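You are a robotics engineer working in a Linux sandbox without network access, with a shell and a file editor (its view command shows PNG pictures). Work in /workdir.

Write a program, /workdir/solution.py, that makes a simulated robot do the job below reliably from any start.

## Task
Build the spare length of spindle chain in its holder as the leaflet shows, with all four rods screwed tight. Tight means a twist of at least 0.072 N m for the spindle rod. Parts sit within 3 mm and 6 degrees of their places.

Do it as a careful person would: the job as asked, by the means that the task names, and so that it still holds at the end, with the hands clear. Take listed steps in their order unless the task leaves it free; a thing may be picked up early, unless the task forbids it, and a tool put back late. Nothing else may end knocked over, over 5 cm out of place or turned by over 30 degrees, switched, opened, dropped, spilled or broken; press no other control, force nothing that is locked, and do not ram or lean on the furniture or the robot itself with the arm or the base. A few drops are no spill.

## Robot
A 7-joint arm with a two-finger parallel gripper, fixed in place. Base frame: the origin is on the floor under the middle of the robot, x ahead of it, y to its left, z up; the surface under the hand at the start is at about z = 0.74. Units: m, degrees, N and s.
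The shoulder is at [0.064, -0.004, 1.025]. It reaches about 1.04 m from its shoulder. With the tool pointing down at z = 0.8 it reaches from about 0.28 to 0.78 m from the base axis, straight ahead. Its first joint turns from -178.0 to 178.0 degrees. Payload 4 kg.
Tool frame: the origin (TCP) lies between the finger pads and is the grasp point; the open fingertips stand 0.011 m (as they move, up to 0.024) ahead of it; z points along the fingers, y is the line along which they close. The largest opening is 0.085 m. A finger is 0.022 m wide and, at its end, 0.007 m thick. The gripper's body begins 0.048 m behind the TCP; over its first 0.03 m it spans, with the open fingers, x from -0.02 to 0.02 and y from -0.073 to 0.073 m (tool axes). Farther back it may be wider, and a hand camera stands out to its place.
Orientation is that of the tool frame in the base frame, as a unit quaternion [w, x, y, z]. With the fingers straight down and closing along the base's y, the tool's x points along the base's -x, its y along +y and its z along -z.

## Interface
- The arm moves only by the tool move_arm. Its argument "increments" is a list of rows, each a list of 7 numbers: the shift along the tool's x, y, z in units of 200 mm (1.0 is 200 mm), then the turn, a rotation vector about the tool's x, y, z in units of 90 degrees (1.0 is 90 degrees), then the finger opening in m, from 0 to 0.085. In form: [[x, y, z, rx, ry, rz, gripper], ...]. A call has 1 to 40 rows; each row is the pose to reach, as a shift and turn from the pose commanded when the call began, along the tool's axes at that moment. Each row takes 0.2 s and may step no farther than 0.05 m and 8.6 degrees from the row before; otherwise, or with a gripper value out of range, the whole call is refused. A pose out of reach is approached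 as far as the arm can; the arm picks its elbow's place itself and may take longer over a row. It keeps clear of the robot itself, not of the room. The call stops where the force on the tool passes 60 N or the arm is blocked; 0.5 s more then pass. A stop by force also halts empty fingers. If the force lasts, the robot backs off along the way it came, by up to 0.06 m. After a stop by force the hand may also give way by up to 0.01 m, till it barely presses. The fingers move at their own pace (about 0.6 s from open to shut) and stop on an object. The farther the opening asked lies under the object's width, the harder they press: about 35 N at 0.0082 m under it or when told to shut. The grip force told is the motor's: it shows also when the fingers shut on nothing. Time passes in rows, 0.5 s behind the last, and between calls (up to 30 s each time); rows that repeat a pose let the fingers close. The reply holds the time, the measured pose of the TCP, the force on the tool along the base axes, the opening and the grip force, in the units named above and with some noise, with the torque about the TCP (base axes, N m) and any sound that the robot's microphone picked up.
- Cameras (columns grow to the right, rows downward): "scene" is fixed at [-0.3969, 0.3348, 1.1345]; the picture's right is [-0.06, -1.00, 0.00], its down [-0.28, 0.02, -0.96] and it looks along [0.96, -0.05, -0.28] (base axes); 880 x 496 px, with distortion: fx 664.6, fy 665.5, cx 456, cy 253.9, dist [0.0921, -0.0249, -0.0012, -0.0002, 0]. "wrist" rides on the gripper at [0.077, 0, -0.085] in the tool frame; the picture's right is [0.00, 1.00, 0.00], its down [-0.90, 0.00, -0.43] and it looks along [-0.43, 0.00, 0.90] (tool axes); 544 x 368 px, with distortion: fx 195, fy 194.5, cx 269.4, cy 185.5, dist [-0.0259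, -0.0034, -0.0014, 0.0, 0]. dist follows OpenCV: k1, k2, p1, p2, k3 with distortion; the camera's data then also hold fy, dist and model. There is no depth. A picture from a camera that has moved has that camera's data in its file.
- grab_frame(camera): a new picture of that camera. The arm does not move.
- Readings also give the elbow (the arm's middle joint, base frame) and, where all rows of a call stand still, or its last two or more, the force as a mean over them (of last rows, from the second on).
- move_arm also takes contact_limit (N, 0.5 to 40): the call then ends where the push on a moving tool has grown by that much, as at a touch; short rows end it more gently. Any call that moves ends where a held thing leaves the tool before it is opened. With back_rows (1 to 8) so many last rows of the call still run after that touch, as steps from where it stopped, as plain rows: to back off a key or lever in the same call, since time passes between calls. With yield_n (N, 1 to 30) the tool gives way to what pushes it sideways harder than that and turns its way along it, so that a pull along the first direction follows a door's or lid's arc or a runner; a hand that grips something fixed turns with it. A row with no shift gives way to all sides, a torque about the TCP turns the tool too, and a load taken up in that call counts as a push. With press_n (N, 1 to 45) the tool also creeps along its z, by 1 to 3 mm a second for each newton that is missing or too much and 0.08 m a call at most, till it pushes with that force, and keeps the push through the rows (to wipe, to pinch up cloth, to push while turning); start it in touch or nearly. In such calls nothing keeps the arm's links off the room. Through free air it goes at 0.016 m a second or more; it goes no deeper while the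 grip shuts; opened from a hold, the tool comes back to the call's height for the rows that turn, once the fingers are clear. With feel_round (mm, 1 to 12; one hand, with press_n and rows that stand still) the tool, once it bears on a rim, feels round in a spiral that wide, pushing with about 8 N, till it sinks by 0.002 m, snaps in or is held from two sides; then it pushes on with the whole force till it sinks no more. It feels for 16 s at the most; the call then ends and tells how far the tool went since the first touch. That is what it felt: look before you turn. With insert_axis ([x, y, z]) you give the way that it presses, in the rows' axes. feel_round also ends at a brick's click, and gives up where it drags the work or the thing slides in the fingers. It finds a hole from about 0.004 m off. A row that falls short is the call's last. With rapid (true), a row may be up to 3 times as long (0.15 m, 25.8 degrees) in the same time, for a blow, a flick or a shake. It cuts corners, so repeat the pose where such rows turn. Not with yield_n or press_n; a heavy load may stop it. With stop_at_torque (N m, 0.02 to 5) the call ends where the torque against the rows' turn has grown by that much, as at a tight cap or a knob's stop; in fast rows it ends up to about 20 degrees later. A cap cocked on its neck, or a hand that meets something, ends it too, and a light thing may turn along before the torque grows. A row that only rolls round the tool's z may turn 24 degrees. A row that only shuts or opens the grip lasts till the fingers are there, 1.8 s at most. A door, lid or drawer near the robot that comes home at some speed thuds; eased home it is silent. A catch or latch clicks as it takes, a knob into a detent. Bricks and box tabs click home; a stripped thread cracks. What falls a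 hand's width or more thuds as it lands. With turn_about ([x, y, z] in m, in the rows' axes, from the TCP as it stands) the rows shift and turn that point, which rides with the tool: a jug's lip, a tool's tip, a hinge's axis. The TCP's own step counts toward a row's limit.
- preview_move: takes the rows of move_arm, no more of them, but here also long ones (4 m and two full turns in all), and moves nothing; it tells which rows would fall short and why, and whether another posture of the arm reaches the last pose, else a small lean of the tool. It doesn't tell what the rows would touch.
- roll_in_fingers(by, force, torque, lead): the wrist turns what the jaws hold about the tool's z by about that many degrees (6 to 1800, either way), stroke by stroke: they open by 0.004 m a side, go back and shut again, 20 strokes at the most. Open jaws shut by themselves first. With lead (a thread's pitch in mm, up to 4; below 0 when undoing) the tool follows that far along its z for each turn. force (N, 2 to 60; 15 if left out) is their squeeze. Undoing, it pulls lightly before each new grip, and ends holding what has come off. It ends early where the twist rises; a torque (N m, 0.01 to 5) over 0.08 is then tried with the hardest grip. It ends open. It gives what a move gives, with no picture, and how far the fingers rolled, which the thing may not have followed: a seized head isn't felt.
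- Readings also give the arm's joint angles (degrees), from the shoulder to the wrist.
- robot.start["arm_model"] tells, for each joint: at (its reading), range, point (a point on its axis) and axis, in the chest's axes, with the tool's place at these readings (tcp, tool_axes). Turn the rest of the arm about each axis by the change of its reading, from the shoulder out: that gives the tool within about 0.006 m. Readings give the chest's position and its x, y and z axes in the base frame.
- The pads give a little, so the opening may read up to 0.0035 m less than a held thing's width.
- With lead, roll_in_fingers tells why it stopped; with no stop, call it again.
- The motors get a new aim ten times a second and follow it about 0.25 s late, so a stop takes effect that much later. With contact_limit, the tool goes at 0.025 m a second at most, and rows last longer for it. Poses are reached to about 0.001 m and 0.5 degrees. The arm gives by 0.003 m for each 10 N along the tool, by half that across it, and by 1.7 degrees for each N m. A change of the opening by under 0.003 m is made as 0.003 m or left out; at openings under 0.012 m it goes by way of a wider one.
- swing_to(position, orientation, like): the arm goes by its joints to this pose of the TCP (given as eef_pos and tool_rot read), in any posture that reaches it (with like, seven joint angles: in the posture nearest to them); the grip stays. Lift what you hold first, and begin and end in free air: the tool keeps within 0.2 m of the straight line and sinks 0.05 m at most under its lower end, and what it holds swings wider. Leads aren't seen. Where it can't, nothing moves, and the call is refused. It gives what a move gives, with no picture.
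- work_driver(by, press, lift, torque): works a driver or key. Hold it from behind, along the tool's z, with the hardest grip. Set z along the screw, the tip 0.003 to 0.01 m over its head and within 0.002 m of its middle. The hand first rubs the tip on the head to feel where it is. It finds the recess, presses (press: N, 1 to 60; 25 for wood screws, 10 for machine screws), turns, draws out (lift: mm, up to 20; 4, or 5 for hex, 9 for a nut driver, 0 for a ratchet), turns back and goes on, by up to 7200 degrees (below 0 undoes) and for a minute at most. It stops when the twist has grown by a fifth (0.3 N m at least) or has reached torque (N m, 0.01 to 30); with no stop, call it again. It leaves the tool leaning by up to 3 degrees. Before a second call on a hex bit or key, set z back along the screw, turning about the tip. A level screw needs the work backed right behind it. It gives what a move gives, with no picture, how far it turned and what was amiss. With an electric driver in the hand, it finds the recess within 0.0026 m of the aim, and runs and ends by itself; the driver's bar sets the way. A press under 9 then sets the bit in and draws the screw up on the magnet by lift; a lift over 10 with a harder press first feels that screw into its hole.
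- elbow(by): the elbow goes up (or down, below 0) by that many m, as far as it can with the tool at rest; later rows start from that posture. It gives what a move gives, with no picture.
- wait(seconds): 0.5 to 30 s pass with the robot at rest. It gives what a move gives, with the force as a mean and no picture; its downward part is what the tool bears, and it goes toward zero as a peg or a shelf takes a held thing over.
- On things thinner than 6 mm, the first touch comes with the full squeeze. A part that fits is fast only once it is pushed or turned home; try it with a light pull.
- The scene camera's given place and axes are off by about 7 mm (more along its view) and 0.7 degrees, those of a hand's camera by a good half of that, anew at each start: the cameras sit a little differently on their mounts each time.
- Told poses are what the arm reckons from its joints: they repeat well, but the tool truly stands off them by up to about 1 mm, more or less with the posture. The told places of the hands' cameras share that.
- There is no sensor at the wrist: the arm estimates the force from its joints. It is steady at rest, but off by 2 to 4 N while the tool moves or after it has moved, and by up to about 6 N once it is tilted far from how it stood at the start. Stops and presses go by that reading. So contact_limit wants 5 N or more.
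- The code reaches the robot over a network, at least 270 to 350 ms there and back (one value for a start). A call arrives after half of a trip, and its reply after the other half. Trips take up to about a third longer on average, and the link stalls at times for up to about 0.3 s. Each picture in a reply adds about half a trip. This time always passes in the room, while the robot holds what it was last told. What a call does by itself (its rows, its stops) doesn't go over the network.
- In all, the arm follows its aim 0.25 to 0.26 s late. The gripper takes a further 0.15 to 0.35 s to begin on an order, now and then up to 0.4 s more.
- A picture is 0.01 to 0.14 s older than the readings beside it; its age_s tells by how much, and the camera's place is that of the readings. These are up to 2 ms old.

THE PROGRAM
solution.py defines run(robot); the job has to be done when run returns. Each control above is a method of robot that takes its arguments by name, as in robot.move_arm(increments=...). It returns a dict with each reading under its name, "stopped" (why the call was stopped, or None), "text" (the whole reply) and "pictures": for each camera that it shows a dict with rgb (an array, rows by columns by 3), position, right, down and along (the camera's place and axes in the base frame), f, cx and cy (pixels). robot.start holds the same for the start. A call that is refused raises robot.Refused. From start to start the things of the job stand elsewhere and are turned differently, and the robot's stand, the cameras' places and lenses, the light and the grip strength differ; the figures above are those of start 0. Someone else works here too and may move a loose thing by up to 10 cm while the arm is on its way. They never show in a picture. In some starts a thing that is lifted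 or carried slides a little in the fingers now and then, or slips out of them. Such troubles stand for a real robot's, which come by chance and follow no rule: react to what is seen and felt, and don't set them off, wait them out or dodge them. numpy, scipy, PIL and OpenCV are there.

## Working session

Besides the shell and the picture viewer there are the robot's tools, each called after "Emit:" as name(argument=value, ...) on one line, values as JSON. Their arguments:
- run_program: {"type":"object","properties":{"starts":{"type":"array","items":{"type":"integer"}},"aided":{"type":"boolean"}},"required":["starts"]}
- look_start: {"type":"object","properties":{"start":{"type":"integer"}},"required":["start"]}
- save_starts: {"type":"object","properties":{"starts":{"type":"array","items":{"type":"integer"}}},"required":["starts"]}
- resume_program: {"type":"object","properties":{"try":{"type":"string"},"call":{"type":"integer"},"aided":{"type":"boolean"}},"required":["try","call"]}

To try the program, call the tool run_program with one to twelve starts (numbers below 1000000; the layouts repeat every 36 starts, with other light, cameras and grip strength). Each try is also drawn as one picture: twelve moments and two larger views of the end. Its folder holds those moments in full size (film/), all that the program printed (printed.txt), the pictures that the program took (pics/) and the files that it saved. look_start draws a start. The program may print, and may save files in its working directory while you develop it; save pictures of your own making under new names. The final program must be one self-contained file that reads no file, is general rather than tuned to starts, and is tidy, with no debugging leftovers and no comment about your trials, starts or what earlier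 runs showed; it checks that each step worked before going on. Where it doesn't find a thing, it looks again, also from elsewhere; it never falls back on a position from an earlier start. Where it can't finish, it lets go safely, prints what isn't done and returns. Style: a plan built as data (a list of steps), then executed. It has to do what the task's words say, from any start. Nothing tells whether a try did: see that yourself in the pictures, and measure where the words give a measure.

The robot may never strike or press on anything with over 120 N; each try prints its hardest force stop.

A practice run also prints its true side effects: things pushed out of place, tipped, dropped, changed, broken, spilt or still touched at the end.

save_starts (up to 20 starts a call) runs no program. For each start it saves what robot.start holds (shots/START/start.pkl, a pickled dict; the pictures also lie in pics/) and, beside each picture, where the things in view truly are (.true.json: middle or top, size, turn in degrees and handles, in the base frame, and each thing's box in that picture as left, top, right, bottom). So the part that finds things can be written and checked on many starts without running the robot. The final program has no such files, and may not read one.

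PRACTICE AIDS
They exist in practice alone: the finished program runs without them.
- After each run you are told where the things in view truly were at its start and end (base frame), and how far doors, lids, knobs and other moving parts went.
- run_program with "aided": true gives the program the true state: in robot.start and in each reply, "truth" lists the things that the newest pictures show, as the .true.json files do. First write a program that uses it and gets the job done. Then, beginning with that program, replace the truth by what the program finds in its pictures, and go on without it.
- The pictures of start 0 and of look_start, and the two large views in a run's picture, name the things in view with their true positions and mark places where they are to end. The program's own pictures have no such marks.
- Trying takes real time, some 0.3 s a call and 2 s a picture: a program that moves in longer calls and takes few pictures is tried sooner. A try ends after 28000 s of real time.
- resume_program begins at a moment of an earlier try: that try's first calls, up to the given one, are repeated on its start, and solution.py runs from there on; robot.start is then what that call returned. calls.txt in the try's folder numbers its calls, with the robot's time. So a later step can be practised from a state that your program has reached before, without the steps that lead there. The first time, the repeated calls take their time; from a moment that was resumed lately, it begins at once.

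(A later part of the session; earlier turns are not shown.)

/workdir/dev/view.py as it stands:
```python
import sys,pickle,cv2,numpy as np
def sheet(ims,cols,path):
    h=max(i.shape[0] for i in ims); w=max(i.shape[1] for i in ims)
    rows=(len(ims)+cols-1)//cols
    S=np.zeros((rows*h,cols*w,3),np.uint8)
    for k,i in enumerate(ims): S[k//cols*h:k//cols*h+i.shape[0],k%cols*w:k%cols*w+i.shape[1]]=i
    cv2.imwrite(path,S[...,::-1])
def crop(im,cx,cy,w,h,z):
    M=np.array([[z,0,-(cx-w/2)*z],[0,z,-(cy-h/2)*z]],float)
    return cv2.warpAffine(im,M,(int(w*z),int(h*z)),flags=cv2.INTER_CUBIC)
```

View /workdir/pics/b.png

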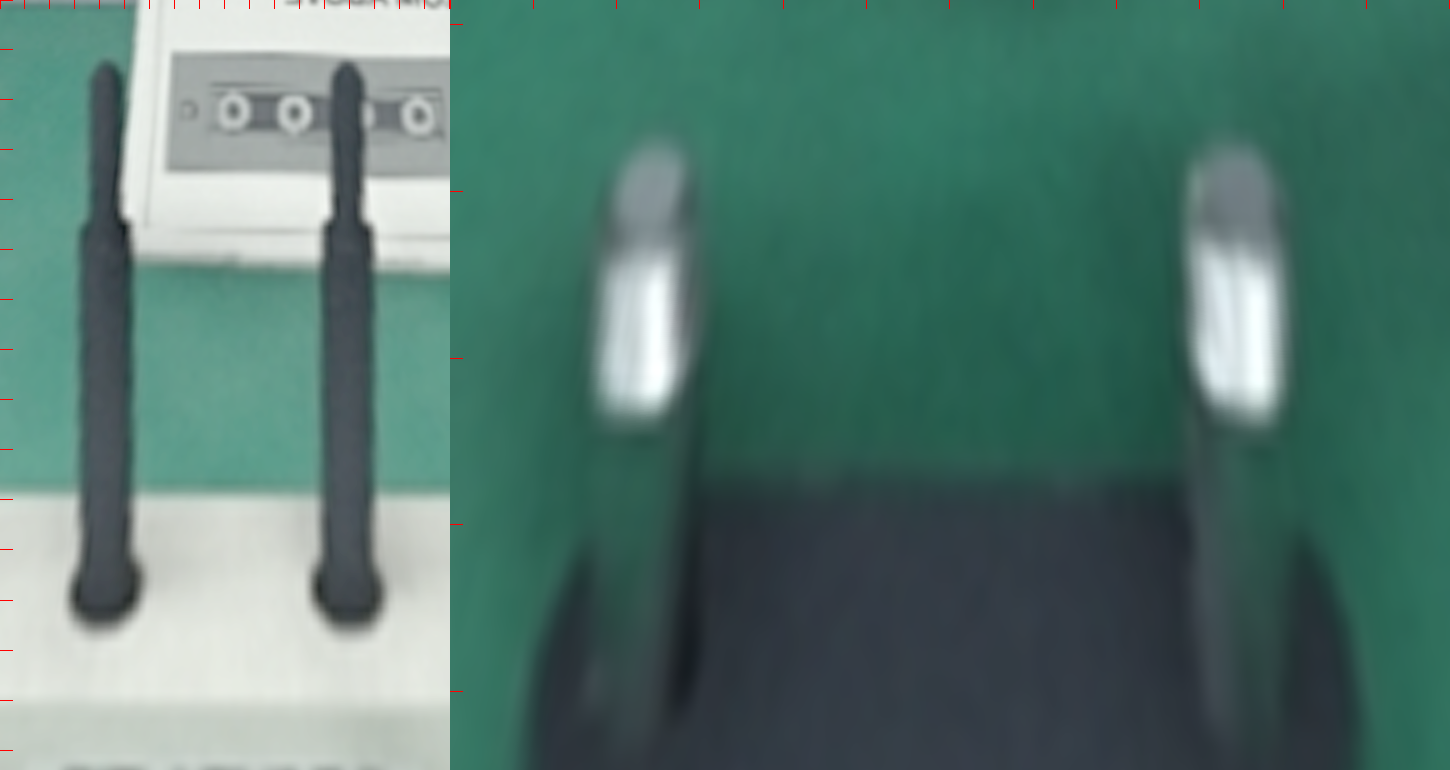

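```bash
cd /workdir; cat > dev/base.py <<'E'
import pickle, time
import numpy as np
from scipy.spatial.transform import Rotation as Rot
def quat_mat(q): return Rot.from_quat([q[1],q[2],q[3],q[0]]).as_matrix()
def down(yaw,tilt=0.):
    c,s=np.cos(np.radians(yaw)),np.sin(np.radians(yaw))
    R=np.array([[c,s,0],[s,-c,0],[0,0,-1.]])
    return R@Rot.from_euler('y',tilt,degrees=True).as_matrix()
def tip(w): return .011+np.sqrt(.0575**2-(w/2-.0055)**2)-.044
class Arm:
    def __init__(s,robot):
        s.r=robot; s.last=robot.start; s.grip=float(min(.085,robot.start['opening'])); s.shots=[]
        s.sync()
    def sync(s):
        s.p=np.array(s.last['eef_pos']); s.R=quat_mat(s.last['tool_rot'])
    def log(s,tag,p=None):
        L=s.last; e=np.array(L['eef_pos'])-(s.p if p is None else p)
        extra=[l for l in L['text'].split('\n') if not l.startswith(('time_s','eef_pos','tool_rot','ft_force','torque:','opening','finger_force','joint','elbow','chest'))]
        print(tag,L['eef_pos'],'err',(e*1000).round(1),'F',L['ft_force'],'T',L['torque'],'op',L['opening'],L['finger_force'],'j7',L['joint angles'][6],'t',L['time_s'],*extra)
    def go(s,p,R=None,grip=None,step=.045,hold=0,tag='go',**kw):
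        R=s.R if R is None else R
        if grip is not None: s.grip=grip
        d=s.R.T@(np.array(p)-s.p); w=Rot.from_matrix(s.R.T@R).as_rotvec()
        n=int(max(1,np.ceil(np.linalg.norm(d)/step),np.ceil(np.degrees(np.linalg.norm(w))/8.4)))
        rows=[[*(d*k/n/.2),*(w*k/n/(np.pi/2)),s.grip] for k in list(range(1,n+1))+[n]*hold]
        s.last=s.r.move_arm(increments=[[float(x) for x in r] for r in rows],**kw)
        s.p=np.array(p,float); s.R=R
        if tag: s.log(tag)
        if s.last['stopped'] or np.linalg.norm(np.array(s.last['eef_pos'])-s.p)>.002: s.sync()
        return s.last
    def settle(s,p,R,tol=.0004):
        p=np.array(p); s.go(p,R,tag=None)
        for k in range(5):
            e=p-s.last['eef_pos']
            if np.linalg.norm(e[:2])<tol and abs(e[2])<.0006: break
            s.go(s.p+.8*e,tag=None)
        s.log('settle%d'%k,p)
    def snap(s,cam='wrist',tag=''):
        r=s.r.grab_frame(camera=cam); r['read']=s.last; r['tag']=tag; s.shots.append(r); return r
    def save(s): pickle.dump(s.shots,open('shots.pkl','wb'))
E
cat dev/base.py > solution.py; cat >> solution.py <<'E'
def run(robot):
    a=Arm(robot)
    u=np.array([-.7071,.7071]); v=np.array([.7071,.7071])
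    H=np.array([.67175,.18385])+.2149*u-.0706*v
    def pp(name,src,yaw,w,tipz,s,dyaw,rise,zs=.82):
        z=tipz+tip(w); dst=H+s*u
        a.go([*a.p[:2],zs],tag=None); a.go([*src,zs],down(yaw),grip=w+.014,tag=None); a.snap(tag=name+' above')
        a.settle([*src,z],down(yaw)); a.snap(tag=name+' open')
        a.go(a.p,grip=max(0,w-.009),tag='close'); a.snap(tag=name+' shut')
        z0=a.last['eef_pos'][2]
        a.go([*a.p[:2],zs],tag=None); a.go([*dst,zs],down(dyaw),tag=None)
        a.go([*dst,z0+rise[0]+.012],tag=None); a.snap(tag=name+' hover')
        a.settle([*dst,z0+rise[0]+.002],down(dyaw))
        a.go(a.p+[0,0,rise[1]-rise[0]-.002-.002],step=.002,contact_limit=8,tag='insert'); print('  rise',round(a.last['eef_pos'][2]-z0,4),'wanted',rise[1])
        a.snap(tag=name+' in')
        a.go(a.p,grip=w+.008,tag='open'); a.go([*a.p[:2],zs],tag='up'); a.snap(tag=name+' done')
    try:
        pp('pin1',(.267,.265),56,.041,.750,.035,45,(.019,.012))
        pp('pin2',(.527,.381),70,.041,.750,-.035,45,(.019,.012))
        pp('inner',(.363,.163),71,.014,.741,0,135,(.043,.015))
        pp('bush1',(.401,.241),135,.013,.746,.0525,135,(.043,.015),.84)
        pp('bush2',(.295,.503),135,.013,.746,-.0525,135,(.043,.015),.84)
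        pp('plate1',(.391,.437),141,.014,.7535,.035,135,(.030,.019),.84)
        pp('plate2',(.416,.458),135,.014,.7535,-.035,135,(.030,.019),.84)
    finally: a.save()
E
```

```text
(no output)
```

Emit:
run_program(starts=[0], aided=true)

```text
start 0: the program ran to its end; ended at 201 s after 161 calls; force stops 0; side effects: none; picture: runs/005_start0/film.png
truly, at the start (base frame, m): inner link middle [0.363, 0.163, 0.748], turned -109.0 degrees; pin link middle [0.527, 0.381, 0.755], turned -20.0 degrees; steel bush middle [0.401, 0.241, 0.748], turned 59.0 degrees; outer plate middle [0.391, 0.437, 0.754], turned -39.0 degrees; pin link middle [0.267, 0.265, 0.755], turned 146.0 degrees; steel bush middle [0.295, 0.503, 0.748], turned 70.0 degrees; outer plate middle [0.416, 0.458, 0.754], turned -45.0 degrees; spindle collar middle [0.292, 0.309, 0.751], turned 141.0 degrees; spindle collar middle [0.565, 0.087, 0.751], turned 139.0 degrees; spindle collar middle [0.472, 0.053, 0.751], turned 48.0 degrees; spindle collar middle [0.561, 0.286, 0.751], turned -3.0 degrees; spindle rod middle [0.621, 0.235, 0.811], turned 135.0 degrees; spindle rod middle [0.655, 0.201, 0.811], turned 135.0 degrees; spindle rod middle [0.689, 0.167, 0.811], turned 135.0 degrees; spindle rod middle [0.723, 0.133, 0.811], turned 135.0 degrees
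truly, at the end (base frame, m): inner link middle [0.47, 0.286, 0.763], turned -46.0 degrees; pin link middle [0.495, 0.261, 0.767], turned -46.0 degrees; steel bush middle [0.434, 0.324, 0.763], turned 65.0 degrees; outer plate middle [0.415, 0.274, 0.741], turned -40.0 degrees; pin link middle [0.446, 0.312, 0.767], turned 135.0 degrees; steel bush middle [0.507, 0.248, 0.763], turned 65.0 degrees; outer plate middle [0.415, 0.458, 0.754], turned -45.0 degrees; spindle collar middle [0.292, 0.309, 0.751], turned 141.0 degrees; spindle collar middle [0.565, 0.087, 0.751], turned 139.0 degrees; spindle collar middle [0.472, 0.053, 0.751], turned 48.0 degrees; spindle collar middle [0.561, 0.286, 0.751], turned -3.0 degrees; spindle rod middle [0.621, 0.235, 0.811], turned 135.0 degrees; spindle rod middle [0.655, 0.201, 0.811], turned 135.0 degrees; spindle rod middle [0.689, 0.167, 0.811], turned 135.0 degrees; spindle rod middle [0.723, 0.133, 0.811], turned 135.0 degrees; leaflet middle [0.707, 0.46, 0.873], turned -42.0 degrees
-0.08] op 0.0211 0.1 j7 99.4 t 113.2
settle1 [0.295, 0.503, 0.7701] err [ 0.   0.  -0.4] F [2.0, 0.9, 1.0] T [-0.02, 0.31, -0.02] op 0.0272 0.1 j7 76.8 t 120.1
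close [0.2951, 0.5031, 0.7706] err [-0.9 -0.3  0.3] F [2.2, 0.7, 1.5] T [0.0, 0.31, -0.11] op 0.012 23.4 j7 76.8 t 122.3 mean force: [2.24, 0.78, 1.46]
settle2 [0.507, 0.2485, 0.816] err [ 0.  -0.3  0.4] F [1.9, 0.9, 0.6] T [-0.14, 0.44, -0.03] op 0.012 24.1 j7 112.3 t 134.0
insert [0.507, 0.2482, 0.7856] err [-0.2 -0.5  1.4] F [-0.2, 0.4, 4.2] T [0.02, 0.08, 0.02] op 0.012 23.6 j7 112.4 t 138.3
  rise 0.015 wanted 0.015
open [0.5069, 0.2487, 0.785] err [-0.3 -0.   0.8] F [-0.2, 0.1, 5.1] T [0.09, 0.03, 0.05] op 0.0216 0.4 j7 112.4 t 140.4 mean force: [-0.53, 0.26, 5.16]
up [0.5065, 0.2484, 0.8398] err [-0.7 -0.3 -0.2] F [0.7, 0.2, 0.2] T [-0.06, 0.22, 0.05] op 0.0211 0.0 j7 112.2 t 141.7
settle1 [0.3909, 0.4371, 0.7776] err [-0.1  0.1 -0.4] F [0.9, 0.1, 1.9] T [0.05, 0.14, 0.15] op 0.0285 0.0 j7 94.1 t 148.6
close [0.3909, 0.4372, 0.7777] err [-0.7 -0.4  0.1] F [0.6, -0.1, 2.3] T [0.1, 0.09, 0.16] op 0.0141 28.0 j7 94.1 t 151.1 mean force: [0.78, -0.03, 2.13]
settle4 [0.4452, 0.3102, 0.8088] err [ 0.1 -0.4 -0.9] F [0.8, -0.4, 1.4] T [0.06, 0.05, 0.05] op 0.0048 0.1 j7 102.6 t 163.1
insert [0.4448, 0.3099, 0.7959] err [-0.2 -0.7  2.1] F [-0.8, -0.8, 5.2] T [-0.12, 0.22, -0.04] op 0.0048 0.4 j7 102.5 t 165.6
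  rise 0.0182 wanted 0.019
open [0.4447, 0.3098, 0.7959] err [-0.1 -0.1  0. ] F [1.0, 0.1, 1.3] T [-0.05, 0.24, 0.03] op 0.0221 0.0 j7 102.5 t 168.1 mean force: [0.88, 0.08, 1.41]
up [0.4446, 0.3098, 0.8379] err [-0.2 -0.1 -2.1] F [0.8, -0.3, 2.0] T [0.15, 0.27, -0.03] op 0.0221 0.1 j7 101.6 t 169.2
settle4 [0.4166, 0.4579, 0.7785] err [ 0.6 -0.1  0.5] F [1.8, -0.2, 1.6] T [-0.09, 0.27, 0.0] op 0.028 0.1 j7 88.6 t 179.9
close [0.4159, 0.4578, 0.7798] err [0.4 0.8 1.7] F [1.0, -0.6, 5.5] T [0.1, 0.2, -0.01] op 0.0024 1.0 j7 88.6 t 182.6 mean force: [1.1, -0.73, 4.45]
settle4 [0.4949, 0.2612, 0.8114] err [ 0.3  0.1 -0.4] F [1.0, 1.4, 1.7] T [0.01, 0.2, 0.01] op 0.0045 0.1 j7 109.5 t 194.8
insert [0.4938, 0.2611, 0.796] err [-0.   0.5 -0.6] F [1.6, 1.0, 1.9] T [0.04, 0.26, 0.03] op 0.0045 0.0 j7 109.5 t 197.4
  rise 0.0162 wanted 0.019
open [0.4941, 0.2612, 0.7965] err [ 0.3  0.6 -0.1] F [1.5, 1.0, 2.0] T [0.05, 0.24, 0.03] op 0.0224 0.0 j7 109.5 t 199.5 mean force: [1.66, 0.98, 1.97]
up [0.4949, 0.261, 0.8406] err [1.1 0.4 0.6] F [1.9, -0.6, -0.8] T [0.09, 0.4, 0.02] op 0.0224 0.0 j7 109.8 t 200.6
```

```bash
cd /workdir; grep -A1 "^insert\|^close" runs/005_start0/printed.txt | grep -v "^settle\|^--" | head -16 | cut -c1-170; cd dev; python3 -c "
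from view import *
S=pickle.load(open('runs/005_start0/shots.pkl','rb'))
I=[crop(s['pictures']['wrist']['rgb'],265,205,120,120,2.2) for s in S if 'above' not in s['tag']]
sheet([I[k*5+j] for j in (1,2,3,4) for k in (0,1,2,3,5,6)],6,'pics/a.png')"
```

```text
close [0.2672, 0.2651, 0.7727] err [0.2 0.1 0.2] F [1.4, 0.4, -0.1] T [-0.09, 0.16, 0.03] op 0.0408 34.8 j7 40.8 t 10.6 mean force: [1.63, 0.22, -0.01]
insert [0.4448, 0.3112, 0.7893] err [0.1 0.1 6.4] F [-0.3, 0.2, 0.0] T [0.09, -0.08, 0.08] op 0.0408 34.4 j7 34.4 t 20.9 stopped in row 6: the force on the tool changed b
  rise 0.0166 wanted 0.012
close [0.5272, 0.3813, 0.7727] err [ 0.4 -0.   0.7] F [-0.1, 0.7, 1.0] T [0.02, 0.0, -0.12] op 0.0408 34.0 j7 48.3 t 34.8 mean force: [-0.19, 0.72, 0.95]
insert [0.4954, 0.261, 0.7846] err [0.3 0.  2.7] F [0.6, -0.2, 5.8] T [0.16, 0.16, 0.03] op 0.0408 34.1 j7 40.4 t 45.7
  rise 0.0119 wanted 0.012
close [0.3631, 0.1627, 0.7658] err [0.3 0.4 0.3] F [2.0, 1.0, 1.3] T [-0.15, 0.37, 0.09] op 0.0136 26.4 j7 73.8 t 60.1 mean force: [1.98, 0.85, 1.34]
insert [0.4699, 0.2863, 0.7964] err [-0.5  0.8 17.5] F [0.8, 0.5, 0.9] T [0.09, 0.21, 0.04] op 0.0136 25.5 j7 108.9 t 76.4 stopped in row 11: the force on the tool change
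  rise 0.0306 wanted 0.015
close [0.4014, 0.2406, 0.7707] err [ 0.8 -0.5  0.3] F [1.3, -1.1, 0.8] T [0.17, 0.19, 0.01] op 0.0125 28.7 j7 107.4 t 92.4 mean force: [1.17, -1.06, 0.76]
insert [0.4322, 0.3233, 0.7904] err [-0.3  0.5  7.9] F [2.6, 0.5, 1.5] T [-0.05, 0.3, 0.15] op 0.012 27.7 j7 100.7 t 109.8 stopped in row 16: the force on the tool change
  rise 0.0197 wanted 0.015
close [0.2951, 0.5031, 0.7706] err [-0.9 -0.3  0.3] F [2.2, 0.7, 1.5] T [0.0, 0.31, -0.11] op 0.012 23.4 j7 76.8 t 122.3 mean force: [2.24, 0.78, 1.46]
insert [0.507, 0.2482, 0.7856] err [-0.2 -0.5  1.4] F [-0.2, 0.4, 4.2] T [0.02, 0.08, 0.02] op 0.012 23.6 j7 112.4 t 138.3
  rise 0.015 wanted 0.015
close [0.3909, 0.4372, 0.7777] err [-0.7 -0.4  0.1] F [0.6, -0.1, 2.3] T [0.1, 0.09, 0.16] op 0.0141 28.0 j7 94.1 t 151.1 mean force: [0.78, -0.03, 2.13]
```

View /workdir/pics/a.png

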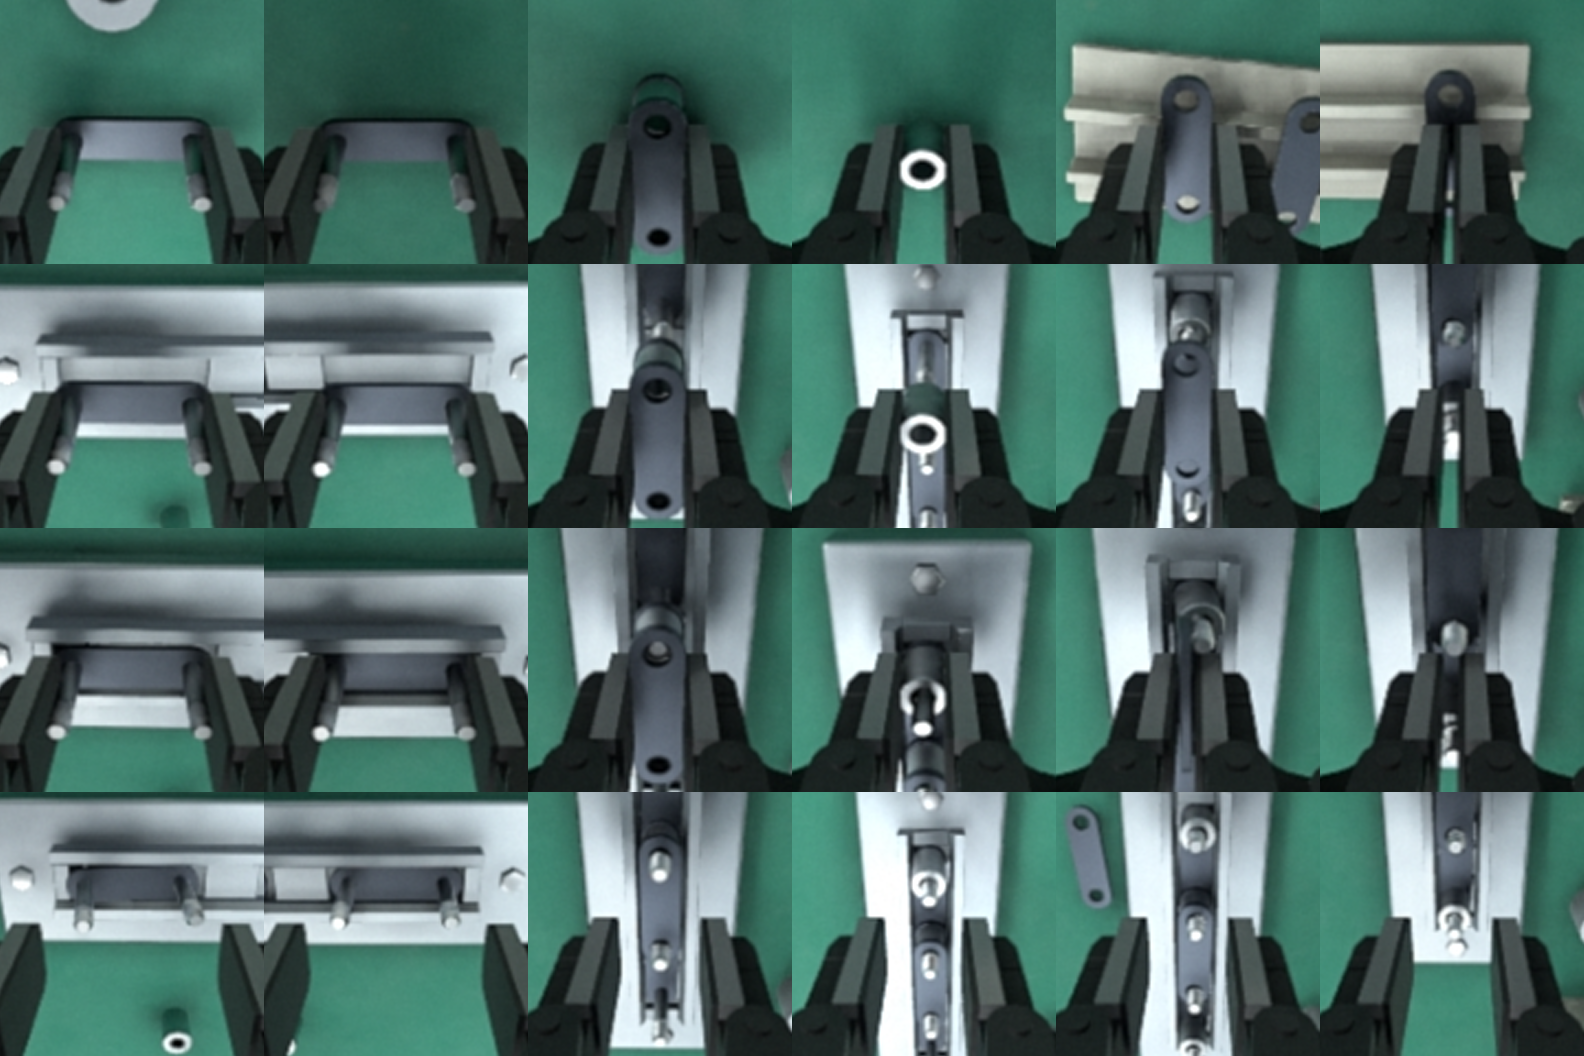

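```bash
cd /workdir; awk '$2>140 && $2<146' runs/005_start0/calls.txt; cat dev/base.py > solution.py; cat >> solution.py <<'E'
def run(robot):
    a=Arm(robot)
    u=np.array([-.7071,.7071]); v=np.array([.7071,.7071])
    H=np.array([.67175,.18385])+.2149*u-.0706*v
    def pp(name,src,yaw,w,tipz,s,dyaw,rise,zs=.82,sq=.009):
        z=tipz+tip(w); dst=H+s*u
        a.go([*a.p[:2],zs],tag=None); a.go([*src,zs],down(yaw),grip=w+.012,tag=None)
        a.go([*src,z],down(yaw)); a.snap(tag=name+' open')
        a.go(a.p,grip=max(0,w-sq),tag='close'); a.snap(tag=name+' shut')
        z0=a.last['eef_pos'][2]
        a.go([*a.p[:2],zs],tag=None); a.go([*dst,zs],down(dyaw),tag=None)
        a.go([*dst,z0+rise[0]+.012],tag=None); a.snap(tag=name+' hover')
        a.last=robot.wait(seconds=20); a.snap(tag=name+' hover2')
        a.go([*dst,z0+rise[0]+.003],down(dyaw))
        a.go(a.p+[0,0,rise[1]-rise[0]-.003-.001],step=.002,contact_limit=8,tag='insert'); print('  rise',round(a.last['eef_pos'][2]-z0,4),'wanted',rise[1])
        a.snap(tag=name+' in')
        a.go(a.p,grip=w+.007,tag='open'); a.go([*a.p[:2],zs],tag='up'); a.snap(tag=name+' done')
    try:
        pp('plate1',(.391,.437),51,.049,.748,.035,45,(.030,.024),.84,.004)
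        pp('plate2',(.416,.458),45,.049,.748,-.035,45,(.030,.024),.84,.009)
        src=(.621,.235); dst=H+.0525*u; w=.006
        a.go([*a.p[:2],.93],tag=None); a.go([*src,.93],down(45),grip=.022); a.snap(tag='rod above')
        a.go([*src,.871]); a.snap(tag='rod open'); a.go(a.p,grip=0,tag='close'); a.snap(tag='rod shut'); z0=a.last['eef_pos'][2]
        a.go([*src,.93],tag='lift',step=.02); a.snap(tag='lifted')
        a.go([*dst,.93],down(45)); a.snap(tag='rod hover')
        a.go([*dst,z0+.038+.003]); a.snap(tag='rod hover2')
    finally: a.save()
E
```

```text
109 140.4 s move_arm
110 141.7 s move_arm
111 142.2 s grab_frame
112 143.5 s move_arm
113 145.5 s move_arm
114 145.9 s grab_frame
```

Emit:
resume_program(try="runs/005_start0", call=110, aided=true)

```text
start 0: the program ran to its end; ended at 244 s after 49 calls; force stops 0; side effects: ch rod is still touched; picture: runs/006_start0/film.png
truly, at the start (base frame, m): inner link middle [0.363, 0.163, 0.748], turned -109.0 degrees; pin link middle [0.527, 0.381, 0.755], turned -20.0 degrees; steel bush middle [0.401, 0.241, 0.748], turned 59.0 degrees; outer plate middle [0.391, 0.437, 0.754], turned -39.0 degrees; pin link middle [0.267, 0.265, 0.755], turned 146.0 degrees; steel bush middle [0.295, 0.503, 0.748], turned 70.0 degrees; outer plate middle [0.416, 0.458, 0.754], turned -45.0 degrees; spindle collar middle [0.292, 0.309, 0.751], turned 141.0 degrees; spindle collar middle [0.565, 0.087, 0.751], turned 139.0 degrees; spindle collar middle [0.472, 0.053, 0.751], turned 48.0 degrees; spindle collar middle [0.561, 0.286, 0.751], turned -3.0 degrees; spindle rod middle [0.621, 0.235, 0.811], turned 135.0 degrees; spindle rod middle [0.655, 0.201, 0.811], turned 135.0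 degrees; spindle rod middle [0.689, 0.167, 0.811], turned 135.0 degrees; spindle rod middle [0.723, 0.133, 0.811], turned 135.0 degrees
truly, at the end (base frame, m): inner link middle [0.47, 0.286, 0.769], turned -45.0 degrees; pin link middle [0.495, 0.261, 0.767], turned -46.0 degrees; steel bush middle [0.433, 0.323, 0.769], turned 22.0 degrees; outer plate middle [0.446, 0.311, 0.78], turned -46.0 degrees; pin link middle [0.446, 0.311, 0.773], turned 134.0 degrees; steel bush middle [0.507, 0.249, 0.763], turned 65.0 degrees; outer plate middle [0.495, 0.261, 0.776], turned -46.0 degrees; spindle collar middle [0.292, 0.309, 0.751], turned 141.0 degrees; spindle collar middle [0.565, 0.087, 0.751], turned 139.0 degrees; spindle collar middle [0.472, 0.053, 0.751], turned 48.0 degrees; spindle collar middle [0.561, 0.286, 0.751], turned -3.0 degrees; spindle rod middle [0.433, 0.324, 0.853], turned 134.0 degrees; spindle rod middle [0.655, 0.201, 0.811], turned 135.0 degrees; spindle rod middle [0.689, 0.167, 0.811], turned 135.0 degrees; spindle rod middle [0.723, 0.133, 0.811], turned 135.0 degrees; leaflet middle [0.707, 0.46, 0.873], turned -42.0 degrees
go [0.3912, 0.4374, 0.7694] err [0.2 0.4 0.1] F [1.3, 0.6, 1.9] T [-0.01, 0.19, 0.1] op 0.0611 0.0 j7 20.1 t 147.3
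close [0.391, 0.437, 0.7693] err [0. 0. 0.] F [0.8, 0.4, 1.3] T [0.01, 0.15, 0.1] op 0.0493 20.3 j7 20.1 t 150.1 mean force: [0.98, 0.27, 1.4]
go [0.4456, 0.3106, 0.8023] err [ 0.5 -0.   0. ] F [0.5, -0.6, 1.4] T [0.09, 0.12, 0.05] op 0.0493 20.3 j7 30.4 t 178.0
insert [0.4454, 0.3107, 0.7938] err [0.3 0.1 1.5] F [1.1, 0.2, 5.7] T [-0.14, 0.41, 0.09] op 0.0493 20.2 j7 30.5 t 180.1
  rise 0.0245 wanted 0.024
open [0.4457, 0.3105, 0.7924] err [ 0.6 -0.1  0.1] F [1.4, -1.0, 3.0] T [0.05, 0.31, 0.01] op 0.0563 0.6 j7 30.5 t 182.3 mean force: [1.31, -0.53, 4.01]
up [0.4452, 0.3106, 0.8406] err [ 0.1 -0.   0.6] F [0.9, 0.2, 0.0] T [0.06, 0.26, -0.11] op 0.056 0.0 j7 28.8 t 183.5
go [0.4162, 0.4581, 0.7695] err [0.2 0.1 0.2] F [0.5, 1.0, 1.9] T [-0.09, 0.05, -0.03] op 0.0611 0.0 j7 14.1 t 189.8
close [0.4163, 0.458, 0.7695] err [0.3 0.  0.2] F [0.3, 0.9, 1.9] T [-0.09, 0.03, -0.04] op 0.0493 34.7 j7 14.1 t 192.5 mean force: [0.39, 1.06, 1.94]
go [0.4949, 0.2611, 0.8016] err [ 0.3 -0.  -0.9] F [0.0, 0.4, 1.8] T [0.05, 0.02, 0.09] op 0.0493 34.7 j7 37.4 t 221.2
insert [0.495, 0.2614, 0.7934] err [0.4 0.3 0.9] F [0.4, -0.1, 4.0] T [0.11, 0.09, 0.18] op 0.0493 34.4 j7 37.8 t 223.4
  rise 0.0239 wanted 0.024
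open [0.4946, 0.2618, 0.7924] err [-0.   0.7 -0.1] F [0.9, 1.4, 2.7] T [-0.09, 0.06, 0.11] op 0.056 0.1 j7 37.9 t 225.7 mean force: [0.91, 1.04, 3.15]
up [0.4941, 0.2614, 0.8403] err [-0.5  0.3  0.3] F [0.9, -0.4, 1.2] T [0.18, 0.2, -0.07] op 0.056 0.1 j7 36.2 t 227.0
go [0.6201, 0.2362, 0.9307] err [-0.9  1.2  0.7] F [0.9, 1.2, 1.8] T [-0.01, 0.3, -0.02] op 0.0221 0.0 j7 36.7 t 231.4
go [0.6213, 0.2346, 0.8705] err [ 0.3 -0.4 -0.5] F [-0.3, 0.3, 2.1] T [0.03, 0.07, -0.12] op 0.0221 0.1 j7 38.8 t 234.0
close [0.6213, 0.2347, 0.8708] err [ 0.3 -0.3 -0.2] F [-0.2, 0.3, 2.1] T [0.02, 0.07, -0.11] op 0.0067 34.4 j7 38.8 t 236.3 mean force: [-0.11, 0.33, 2.01]
lift [0.6212, 0.2346, 0.9305] err [ 0.2 -0.4  0.5] F [0.4, 0.0, 0.7] T [0.05, 0.07, -0.04] op 0.0067 34.4 j7 36.7 t 238.4
go [0.4325, 0.3235, 0.9294] err [-0.3  0.5 -0.6] F [-1.1, 0.9, 0.2] T [-0.1, -0.13, -0.07] op 0.0067 34.2 j7 22.7 t 240.9
go [0.4334, 0.3237, 0.9127] err [0.6 0.7 0.9] F [2.2, -1.4, -1.0] T [0.32, 0.33, -0.07] op 0.0067 34.4 j7 23.2 t 243.3
```

```bash
cd /workdir/dev; python3 -c "
from view import *
S=pickle.load(open('runs/006_start0/shots.pkl','rb'))
for s in S: print(s['tag'],[(t['name'][:5],t['centre'],t['tilt']) for t in s['truth'] if t['name'] in('pin link',) or (t['name']=='spindle rod' and t['centre'][2]>.812)])
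I=[crop(s['pictures']['wrist']['rgb'],265,195,140,140,2) for s in S]
sheet(I[1:6]+I[11:],6,'pics/a.png')"
```

```text
plate1 open [('pin l', [0.495, 0.261, 0.767], 0), ('pin l', [0.445, 0.311, 0.77], 6)]
plate1 shut [('pin l', [0.495, 0.261, 0.767], 0), ('pin l', [0.445, 0.311, 0.77], 6)]
plate1 hover [('pin l', [0.495, 0.261, 0.767], 0), ('pin l', [0.445, 0.311, 0.77], 6)]
plate1 hover2 [('pin l', [0.495, 0.261, 0.767], 0), ('pin l', [0.445, 0.311, 0.77], 6)]
plate1 in [('pin l', [0.494, 0.262, 0.767], 0), ('pin l', [0.445, 0.311, 0.77], 6)]
plate1 done [('pin l', [0.495, 0.262, 0.767], 0), ('pin l', [0.446, 0.311, 0.77], 6)]
plate2 open [('pin l', [0.495, 0.262, 0.767], 0), ('pin l', [0.446, 0.311, 0.77], 6)]
plate2 shut [('pin l', [0.495, 0.262, 0.767], 0), ('pin l', [0.446, 0.311, 0.77], 6)]
plate2 hover [('pin l', [0.495, 0.262, 0.767], 0), ('pin l', [0.446, 0.311, 0.77], 6)]
plate2 hover2 [('pin l', [0.495, 0.262, 0.767], 0), ('pin l', [0.446, 0.311, 0.77], 6)]
plate2 in [('pin l', [0.495, 0.262, 0.767], 0), ('pin l', [0.446, 0.311, 0.77], 6)]
plate2 done [('pin l', [0.495, 0.262, 0.767], 0), ('pin l', [0.446, 0.311, 0.77], 6)]
rod above [('pin l', [0.495, 0.262, 0.767], 0), ('pin l', [0.446, 0.311, 0.77], 6)]
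rod open [('pin l', [0.495, 0.262, 0.767], 0), ('pin l', [0.446, 0.311, 0.77], 6)]
rod shut [('pin l', [0.495, 0.262, 0.767], 0), ('pin l', [0.446, 0.311, 0.77], 6)]
lifted [('pin l', [0.495, 0.262, 0.767], 0), ('pin l', [0.446, 0.311, 0.77], 6), ('spind', [0.621, 0.235, 0.871], 0)]
rod hover [('pin l', [0.495, 0.262, 0.767], 0), ('pin l', [0.446, 0.311, 0.77], 6), ('spind', [0.432, 0.323, 0.871], 0)]
rod hover2 [('pin l', [0.495, 0.261, 0.768], 0), ('pin l', [0.446, 0.311, 0.773], 0), ('spind', [0.433, 0.324, 0.853], 0)]
```

View /workdir/pics/a.png

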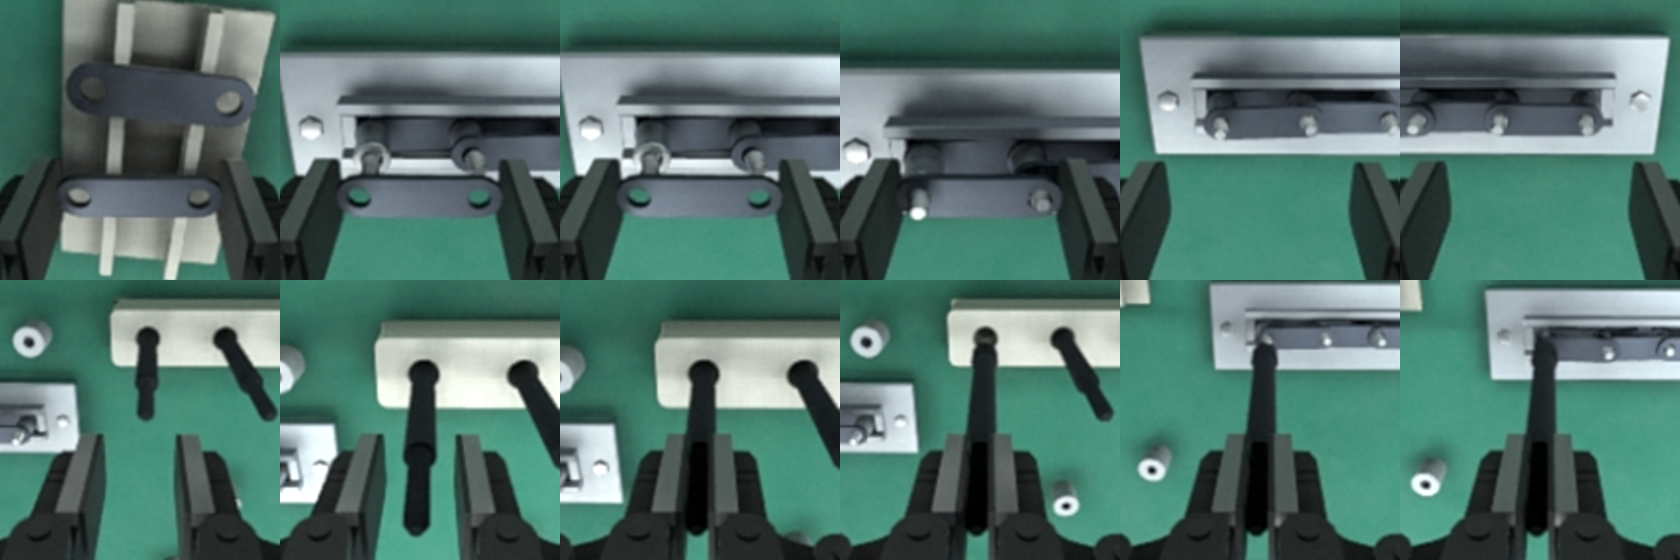

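```bash
cd /workdir; tail -2 runs/006_start0/calls.txt; cat dev/base.py > solution.py; cat >> solution.py <<'E'
def run(robot):
    a=Arm(robot); a.grip=0
    u=np.array([-.7071,.7071]); v=np.array([.7071,.7071])
    H=np.array([.67175,.18385])+.2149*u-.0703*v
    def tr(tag):
        r=a.snap(tag=tag); print('   ',tag,[(t['name'][:3],t['centre'],t['tilt'],t['yaw']) for t in r['truth'] if t['name'] in('pin link',) or (t['name']=='spindle rod' and t['centre'][2]>.812)])
    def roll(**kw):
        a.last=robot.roll_in_fingers(**kw); a.log('roll'); a.sync(); a.grip=a.last['opening']
    try:
        a.go([*(H+.0515*u),a.p[2]],down(45))
        a.go(a.p-[0,0,.012],step=.002,contact_limit=8,tag='down'); tr('down')
        a.go(a.p,grip=.016,tag='open'); a.last=robot.wait(seconds=3); tr('released')
        a.go(a.p,grip=0,tag='shut')
        roll(by=1800,force=15,torque=.09,lead=1.); tr('rolled')
        roll(by=1800,force=15,torque=.09,lead=1.); tr('rolled')
        a.go([*a.p[:2],.96],tag='up')
        src=(.655,.201); dst=H+.0175*u
        a.go([*src,.96],down(45),grip=.022,tag=None)
        a.go([*src,.871]); a.go(a.p,grip=0,tag='close'); z0=a.last['eef_pos'][2]
        a.go([*src,.93],tag='lift',step=.02); a.go([*(dst-.04*v),.93],down(135),tag=None);a.go([*dst,.93],down(135)); tr('hover')
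        a.go([*dst,z0+.038+.006]); tr('hover2')
        for k in range(5):
            a.go(a.p-[0,0,.002],step=.002,contact_limit=8,tag='down'); tr('down')
            if a.last['stopped']: break
        a.go(a.p,grip=.016,tag='open'); a.last=robot.wait(seconds=3); tr('released')
        roll(by=1800,force=25,torque=.1,lead=1.); tr('rolled')
    finally: a.save()
E
```

```text
158 243.3 s move_arm
159 243.7 s grab_frame
```

Emit:
resume_program(try="runs/006_start0", call=158, aided=true)

```text
start 0: the program ran to its end; ended at 424 s after 36 calls; force stops 0; side effects: none; picture: runs/007_start0/film.png
truly, at the start (base frame, m): inner link middle [0.363, 0.163, 0.748], turned -109.0 degrees; pin link middle [0.527, 0.381, 0.755], turned -20.0 degrees; steel bush middle [0.401, 0.241, 0.748], turned 59.0 degrees; outer plate middle [0.391, 0.437, 0.754], turned -39.0 degrees; pin link middle [0.267, 0.265, 0.755], turned 146.0 degrees; steel bush middle [0.295, 0.503, 0.748], turned 70.0 degrees; outer plate middle [0.416, 0.458, 0.754], turned -45.0 degrees; spindle collar middle [0.292, 0.309, 0.751], turned 141.0 degrees; spindle collar middle [0.565, 0.087, 0.751], turned 139.0 degrees; spindle collar middle [0.472, 0.053, 0.751], turned 48.0 degrees; spindle collar middle [0.561, 0.286, 0.751], turned -3.0 degrees; spindle rod middle [0.621, 0.235, 0.811], turned 135.0 degrees; spindle rod middle [0.655, 0.201, 0.811], turned 135.0 degrees; spindle rod middle [0.689, 0.167, 0.811], turned 135.0 degrees; spindle rod middle [0.723, 0.133, 0.811], turned 135.0 degrees
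truly, at the end (base frame, m): inner link middle [0.471, 0.286, 0.763], turned -44.0 degrees; pin link middle [0.495, 0.261, 0.767], turned -46.0 degrees; steel bush middle [0.433, 0.323, 0.763], turned 22.0 degrees; outer plate middle [0.446, 0.31, 0.773], turned -46.0 degrees; pin link middle [0.445, 0.311, 0.767], turned 135.0 degrees; steel bush middle [0.507, 0.248, 0.763], turned 65.0 degrees; outer plate middle [0.496, 0.261, 0.773], turned -45.0 degrees; spindle collar middle [0.292, 0.309, 0.751], turned 141.0 degrees; spindle collar middle [0.565, 0.087, 0.751], turned 139.0 degrees; spindle collar middle [0.472, 0.053, 0.751], turned 48.0 degrees; spindle collar middle [0.561, 0.286, 0.751], turned -3.0 degrees; spindle rod middle [0.433, 0.323, 0.842], turned 116.0 degrees; spindle rod middle [0.655, 0.201, 0.811], turned 151.0 degrees; spindle rod middle [0.689, 0.167, 0.811], turned 135.0 degrees; spindle rod middle [0.723, 0.133, 0.811], turned 135.0 degrees; leaflet middle [0.707, 0.46, 0.873], turned -42.0 degrees
0.8, 1.0, 1.5] T [-0.01, 0.07, 0.07] op 0.0 28.2 j7 -175.2 t 401.4 out of reach, approached as far as the arm can: row 1 (row 1: joint 7 at its end (1 is at the shoulder); short by 0.033 m and 6.0 degrees)
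    hover [('pin', [0.495, 0.261, 0.767], 0, -46.0), ('pin', [0.445, 0.311, 0.767], 0, 135.0)]
go [0.457, 0.2992, 0.9188] err [-0.7  0.7  0.1] F [0.6, 0.1, 0.9] T [-0.01, 0.08, -0.03] op 0.0 27.7 j7 -175.3 t 404.1
    hover2 [('pin', [0.495, 0.261, 0.767], 0, -46.0), ('pin', [0.445, 0.311, 0.767], 0, 135.0), ('spi', [0.433, 0.323, 0.842], 0, 116.0)]
down [0.4576, 0.299, 0.9165] err [-0.1  0.5 -0.2] F [1.2, 0.9, 1.0] T [-0.12, 0.15, 0.13] op 0.0 28.3 j7 -175.2 t 406.0
    down [('pin', [0.495, 0.261, 0.767], 0, -46.0), ('pin', [0.445, 0.311, 0.767], 0, 135.0), ('spi', [0.433, 0.323, 0.842], 0, 116.0)]
down [0.4574, 0.2992, 0.9148] err [-0.3  0.7  0.1] F [1.2, 0.8, 1.7] T [-0.12, 0.18, 0.19] op 0.0 27.9 j7 -175.2 t 407.9
    down [('pin', [0.495, 0.261, 0.767], 0, -46.0), ('pin', [0.445, 0.311, 0.767], 0, 135.0), ('spi', [0.433, 0.323, 0.842], 0, 116.0)]
down [0.4576, 0.299, 0.9123] err [-0.1  0.5 -0.4] F [1.9, 1.0, 1.8] T [-0.17, 0.31, 0.16] op 0.0 28.1 j7 -175.1 t 409.8
    down [('pin', [0.495, 0.261, 0.767], 0, -46.0), ('pin', [0.445, 0.311, 0.767], 0, 135.0), ('spi', [0.433, 0.323, 0.842], 0, 116.0)]
down [0.4576, 0.2993, 0.9105] err [-0.1  0.8 -0.2] F [2.0, 0.5, 1.9] T [-0.12, 0.34, 0.08] op 0.0 28.1 j7 -175.1 t 411.8
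    down [('pin', [0.495, 0.261, 0.767], 0, -46.0), ('pin', [0.445, 0.311, 0.767], 0, 135.0), ('spi', [0.433, 0.323, 0.842], 0, 116.0)]
down [0.4577, 0.2983, 0.9086] err [-0.  -0.2 -0.1] F [0.9, 2.5, 2.2] T [-0.37, 0.18, 0.03] op 0.0 27.6 j7 -174.8 t 413.7
    down [('pin', [0.495, 0.261, 0.767], 0, -46.0), ('pin', [0.445, 0.311, 0.767], 0, 135.0), ('spi', [0.433, 0.323, 0.842], 0, 116.0)]
open [0.4577, 0.2983, 0.9087] err [-0.  -0.2 -0. ] F [1.0, 2.3, 2.1] T [-0.32, 0.18, 0.02] op 0.016 0.1 j7 -174.9 t 415.7 mean force: [0.87, 2.44, 2.21]
    released [('pin', [0.495, 0.261, 0.767], 0, -46.0), ('pin', [0.445, 0.311, 0.767], 0, 135.0), ('spi', [0.433, 0.323, 0.842], 0, 116.0)]
roll [0.4577, 0.2983, 0.9087] err [-0.  -0.2 -0. ] F [0.9, 2.4, 2.3] T [-0.33, 0.17, 0.02] op 0.0 27.5 j7 -174.9 t 423.2 mean force: [0.89, 2.45, 2.19] fingers rolled: 0.0 strokes: 0 stopped: the jaws are shut, and hold nothing
    rolled [('pin', [0.495, 0.261, 0.767], 0, -46.0), ('pin', [0.445, 0.311, 0.767], 0, 135.0), ('spi', [0.433, 0.323, 0.842], 0, 116.0)]
```

```bash
cd /workdir; head -14 runs/007_start0/printed.txt | cut -c1-420; tail -38 runs/007_start0/calls.txt | head -16
```

```text
go [0.4334, 0.3223, 0.9126] err [-0.3 -0.2 -0.2] F [2.8, -0.9, -0.7] T [0.38, 0.39, -0.06] op 0.0067 35.3 j7 23.5 t 244.4
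down [0.4332, 0.3232, 0.9094] err [-0.5  0.7  8.6] F [1.1, -0.4, 2.4] T [0.15, 0.17, -0.02] op 0.0067 34.2 j7 23.3 t 246.5 stopped in row 6: the force on the tool changed by as much as was asked; the commanded pose now lies on the row's line, as far along as the tool got
    down [('pin', [0.495, 0.261, 0.768], 0, -45.0), ('pin', [0.446, 0.311, 0.77], 0, 134.0), ('spi', [0.433, 0.323, 0.85], 0, 134.0)]
open [0.4329, 0.322, 0.9082] err [-0.3 -1.2 -1.2] F [1.0, 0.2, 1.4] T [0.08, 0.15, 0.0] op 0.016 0.3 j7 23.4 t 249.5 mean force: [0.93, 0.17, 1.74]
    released [('pin', [0.495, 0.261, 0.767], 0, -45.0), ('pin', [0.445, 0.311, 0.769], 2, 135.0), ('spi', [0.431, 0.324, 0.849], 2, 134.0)]
shut [0.433, 0.322, 0.9082] err [-0.2 -1.2 -1.2] F [1.1, 0.6, 1.3] T [0.02, 0.17, 0.0] op 0.0067 34.9 j7 23.4 t 255.7 mean force: [0.99, 0.35, 1.3]
roll [0.4329, 0.3213, 0.9089] err [-0.3 -1.9 -0.5] F [0.6, -0.2, 0.9] T [-0.08, 0.12, -0.03] op 0.0128 0.1 j7 -175.2 t 318.1 mean force: [0.8, 0.23, 0.63] fingers rolled: 930.0 strokes: 6
    rolled [('pin', [0.495, 0.261, 0.767], 0, -46.0), ('pin', [0.446, 0.311, 0.767], 0, 134.0), ('spi', [0.433, 0.324, 0.845], 0, -72.0)]
roll [0.4328, 0.3215, 0.9061] err [-0.1  0.2 -2.8] F [1.2, 0.2, 0.9] T [-0.02, 0.21, -0.08] op 0.0128 0.1 j7 -175.3 t 389.7 mean force: [1.07, 0.54, 1.18] fingers rolled: 900.0 strokes: 6
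    rolled [('pin', [0.495, 0.261, 0.767], 0, -46.0), ('pin', [0.445, 0.311, 0.767], 0, 135.0), ('spi', [0.433, 0.323, 0.842], 0, 116.0)]
up [0.4331, 0.3215, 0.961] err [0.3 0.  1. ] F [1.2, 1.0, 0.7] T [0.0, 0.23, -0.1] op 0.0128 0.0 j7 -175.3 t 391.6
go [0.6435, 0.2042, 0.8746] err [-11.5   3.2   3.6] F [1.0, 0.3, 1.2] T [-0.1, 0.19, -0.05] op 0.0221 0.0 j7 -175.3 t 395.8 out of reach, approached as far as the arm can: row 5 (row 5: joint 7 at its end (1 is at the shoulder); short by 0.012 m and 0.0 degrees)
close [0.6435, 0.2041, 0.8747] err [ 0.  -0.1  0.1] F [0.9, -0.6, 1.1] T [-0.25, 0.24, -0.02] op 0.0064 34.4 j7 -175.3 t 397.5 mean force: [1.11, -0.14, 1.19]
lift [0.6434, 0.2045, 0.8795] err [-11.6   3.5 -50.5] F [1.1, -0.6, 0.4] T [-0.18, 0.2, -0.07] op 0.0064 34.2 j7 -175.3 t 398.6 out of reach, approached as far as the arm can: row 1 (row 1: joint 7 at its end (1 is at the shoulder); short by 0.014 m and 0.0 degrees)
157 241.3 s grab_frame
158 243.3 s move_arm
159 244.4 s move_arm
160 246.5 s move_arm
161 247.0 s grab_frame
162 249.5 s move_arm
163 253.5 s wait
164 253.8 s grab_frame
165 255.7 s move_arm
166 318.1 s roll_in_fingers
167 318.6 s grab_frame
168 389.7 s roll_in_fingers
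169 390.1 s grab_frame
170 391.6 s move_arm
171 393.6 s move_arm
172 395.8 s move_arm
```

```bash
cd /workdir; cat dev/base.py > solution.py; cat >> solution.py <<'E'
def run(robot):
    a=Arm(robot)
    def tr(tag):
        r=a.snap(tag=tag); print('   ',tag,[(t['name'][:3],t['centre'][2],t['tilt'],t['yaw']) for t in r['truth'] if t['name'] in('pin link',) or (t['name']=='spindle rod' and t['centre'][2]>.812)])
    def roll(**kw):
        a.last=robot.roll_in_fingers(**kw); a.log('roll %s'%kw); a.sync(); a.grip=a.last['opening']; print([ (k,v) for k,v in a.last.items() if k not in robot.start and k!='truth'])
    def turn(deg,grip,rows,**kw):
        a.last=robot.move_arm(increments=[[0,0,0,0,0,deg*k/rows/90,grip] for k in range(1,rows+1)],**kw); a.log('turn %s'%deg); a.sync()
    turn(-180,.016,8)
    roll(by=720,force=15,torque=.1,lead=1.); tr('rolled')
    roll(by=90,force=30,torque=.1,lead=1.); tr('rolled')
    roll(by=90,force=30,torque=.1); tr('rolled')
    turn(-90,.016,8); turn(30,.016,6); turn(0,0,1)
    for k in range(4): turn(6,0,3); tr('t')
    a.save()
E
```

```text
(no output)
```

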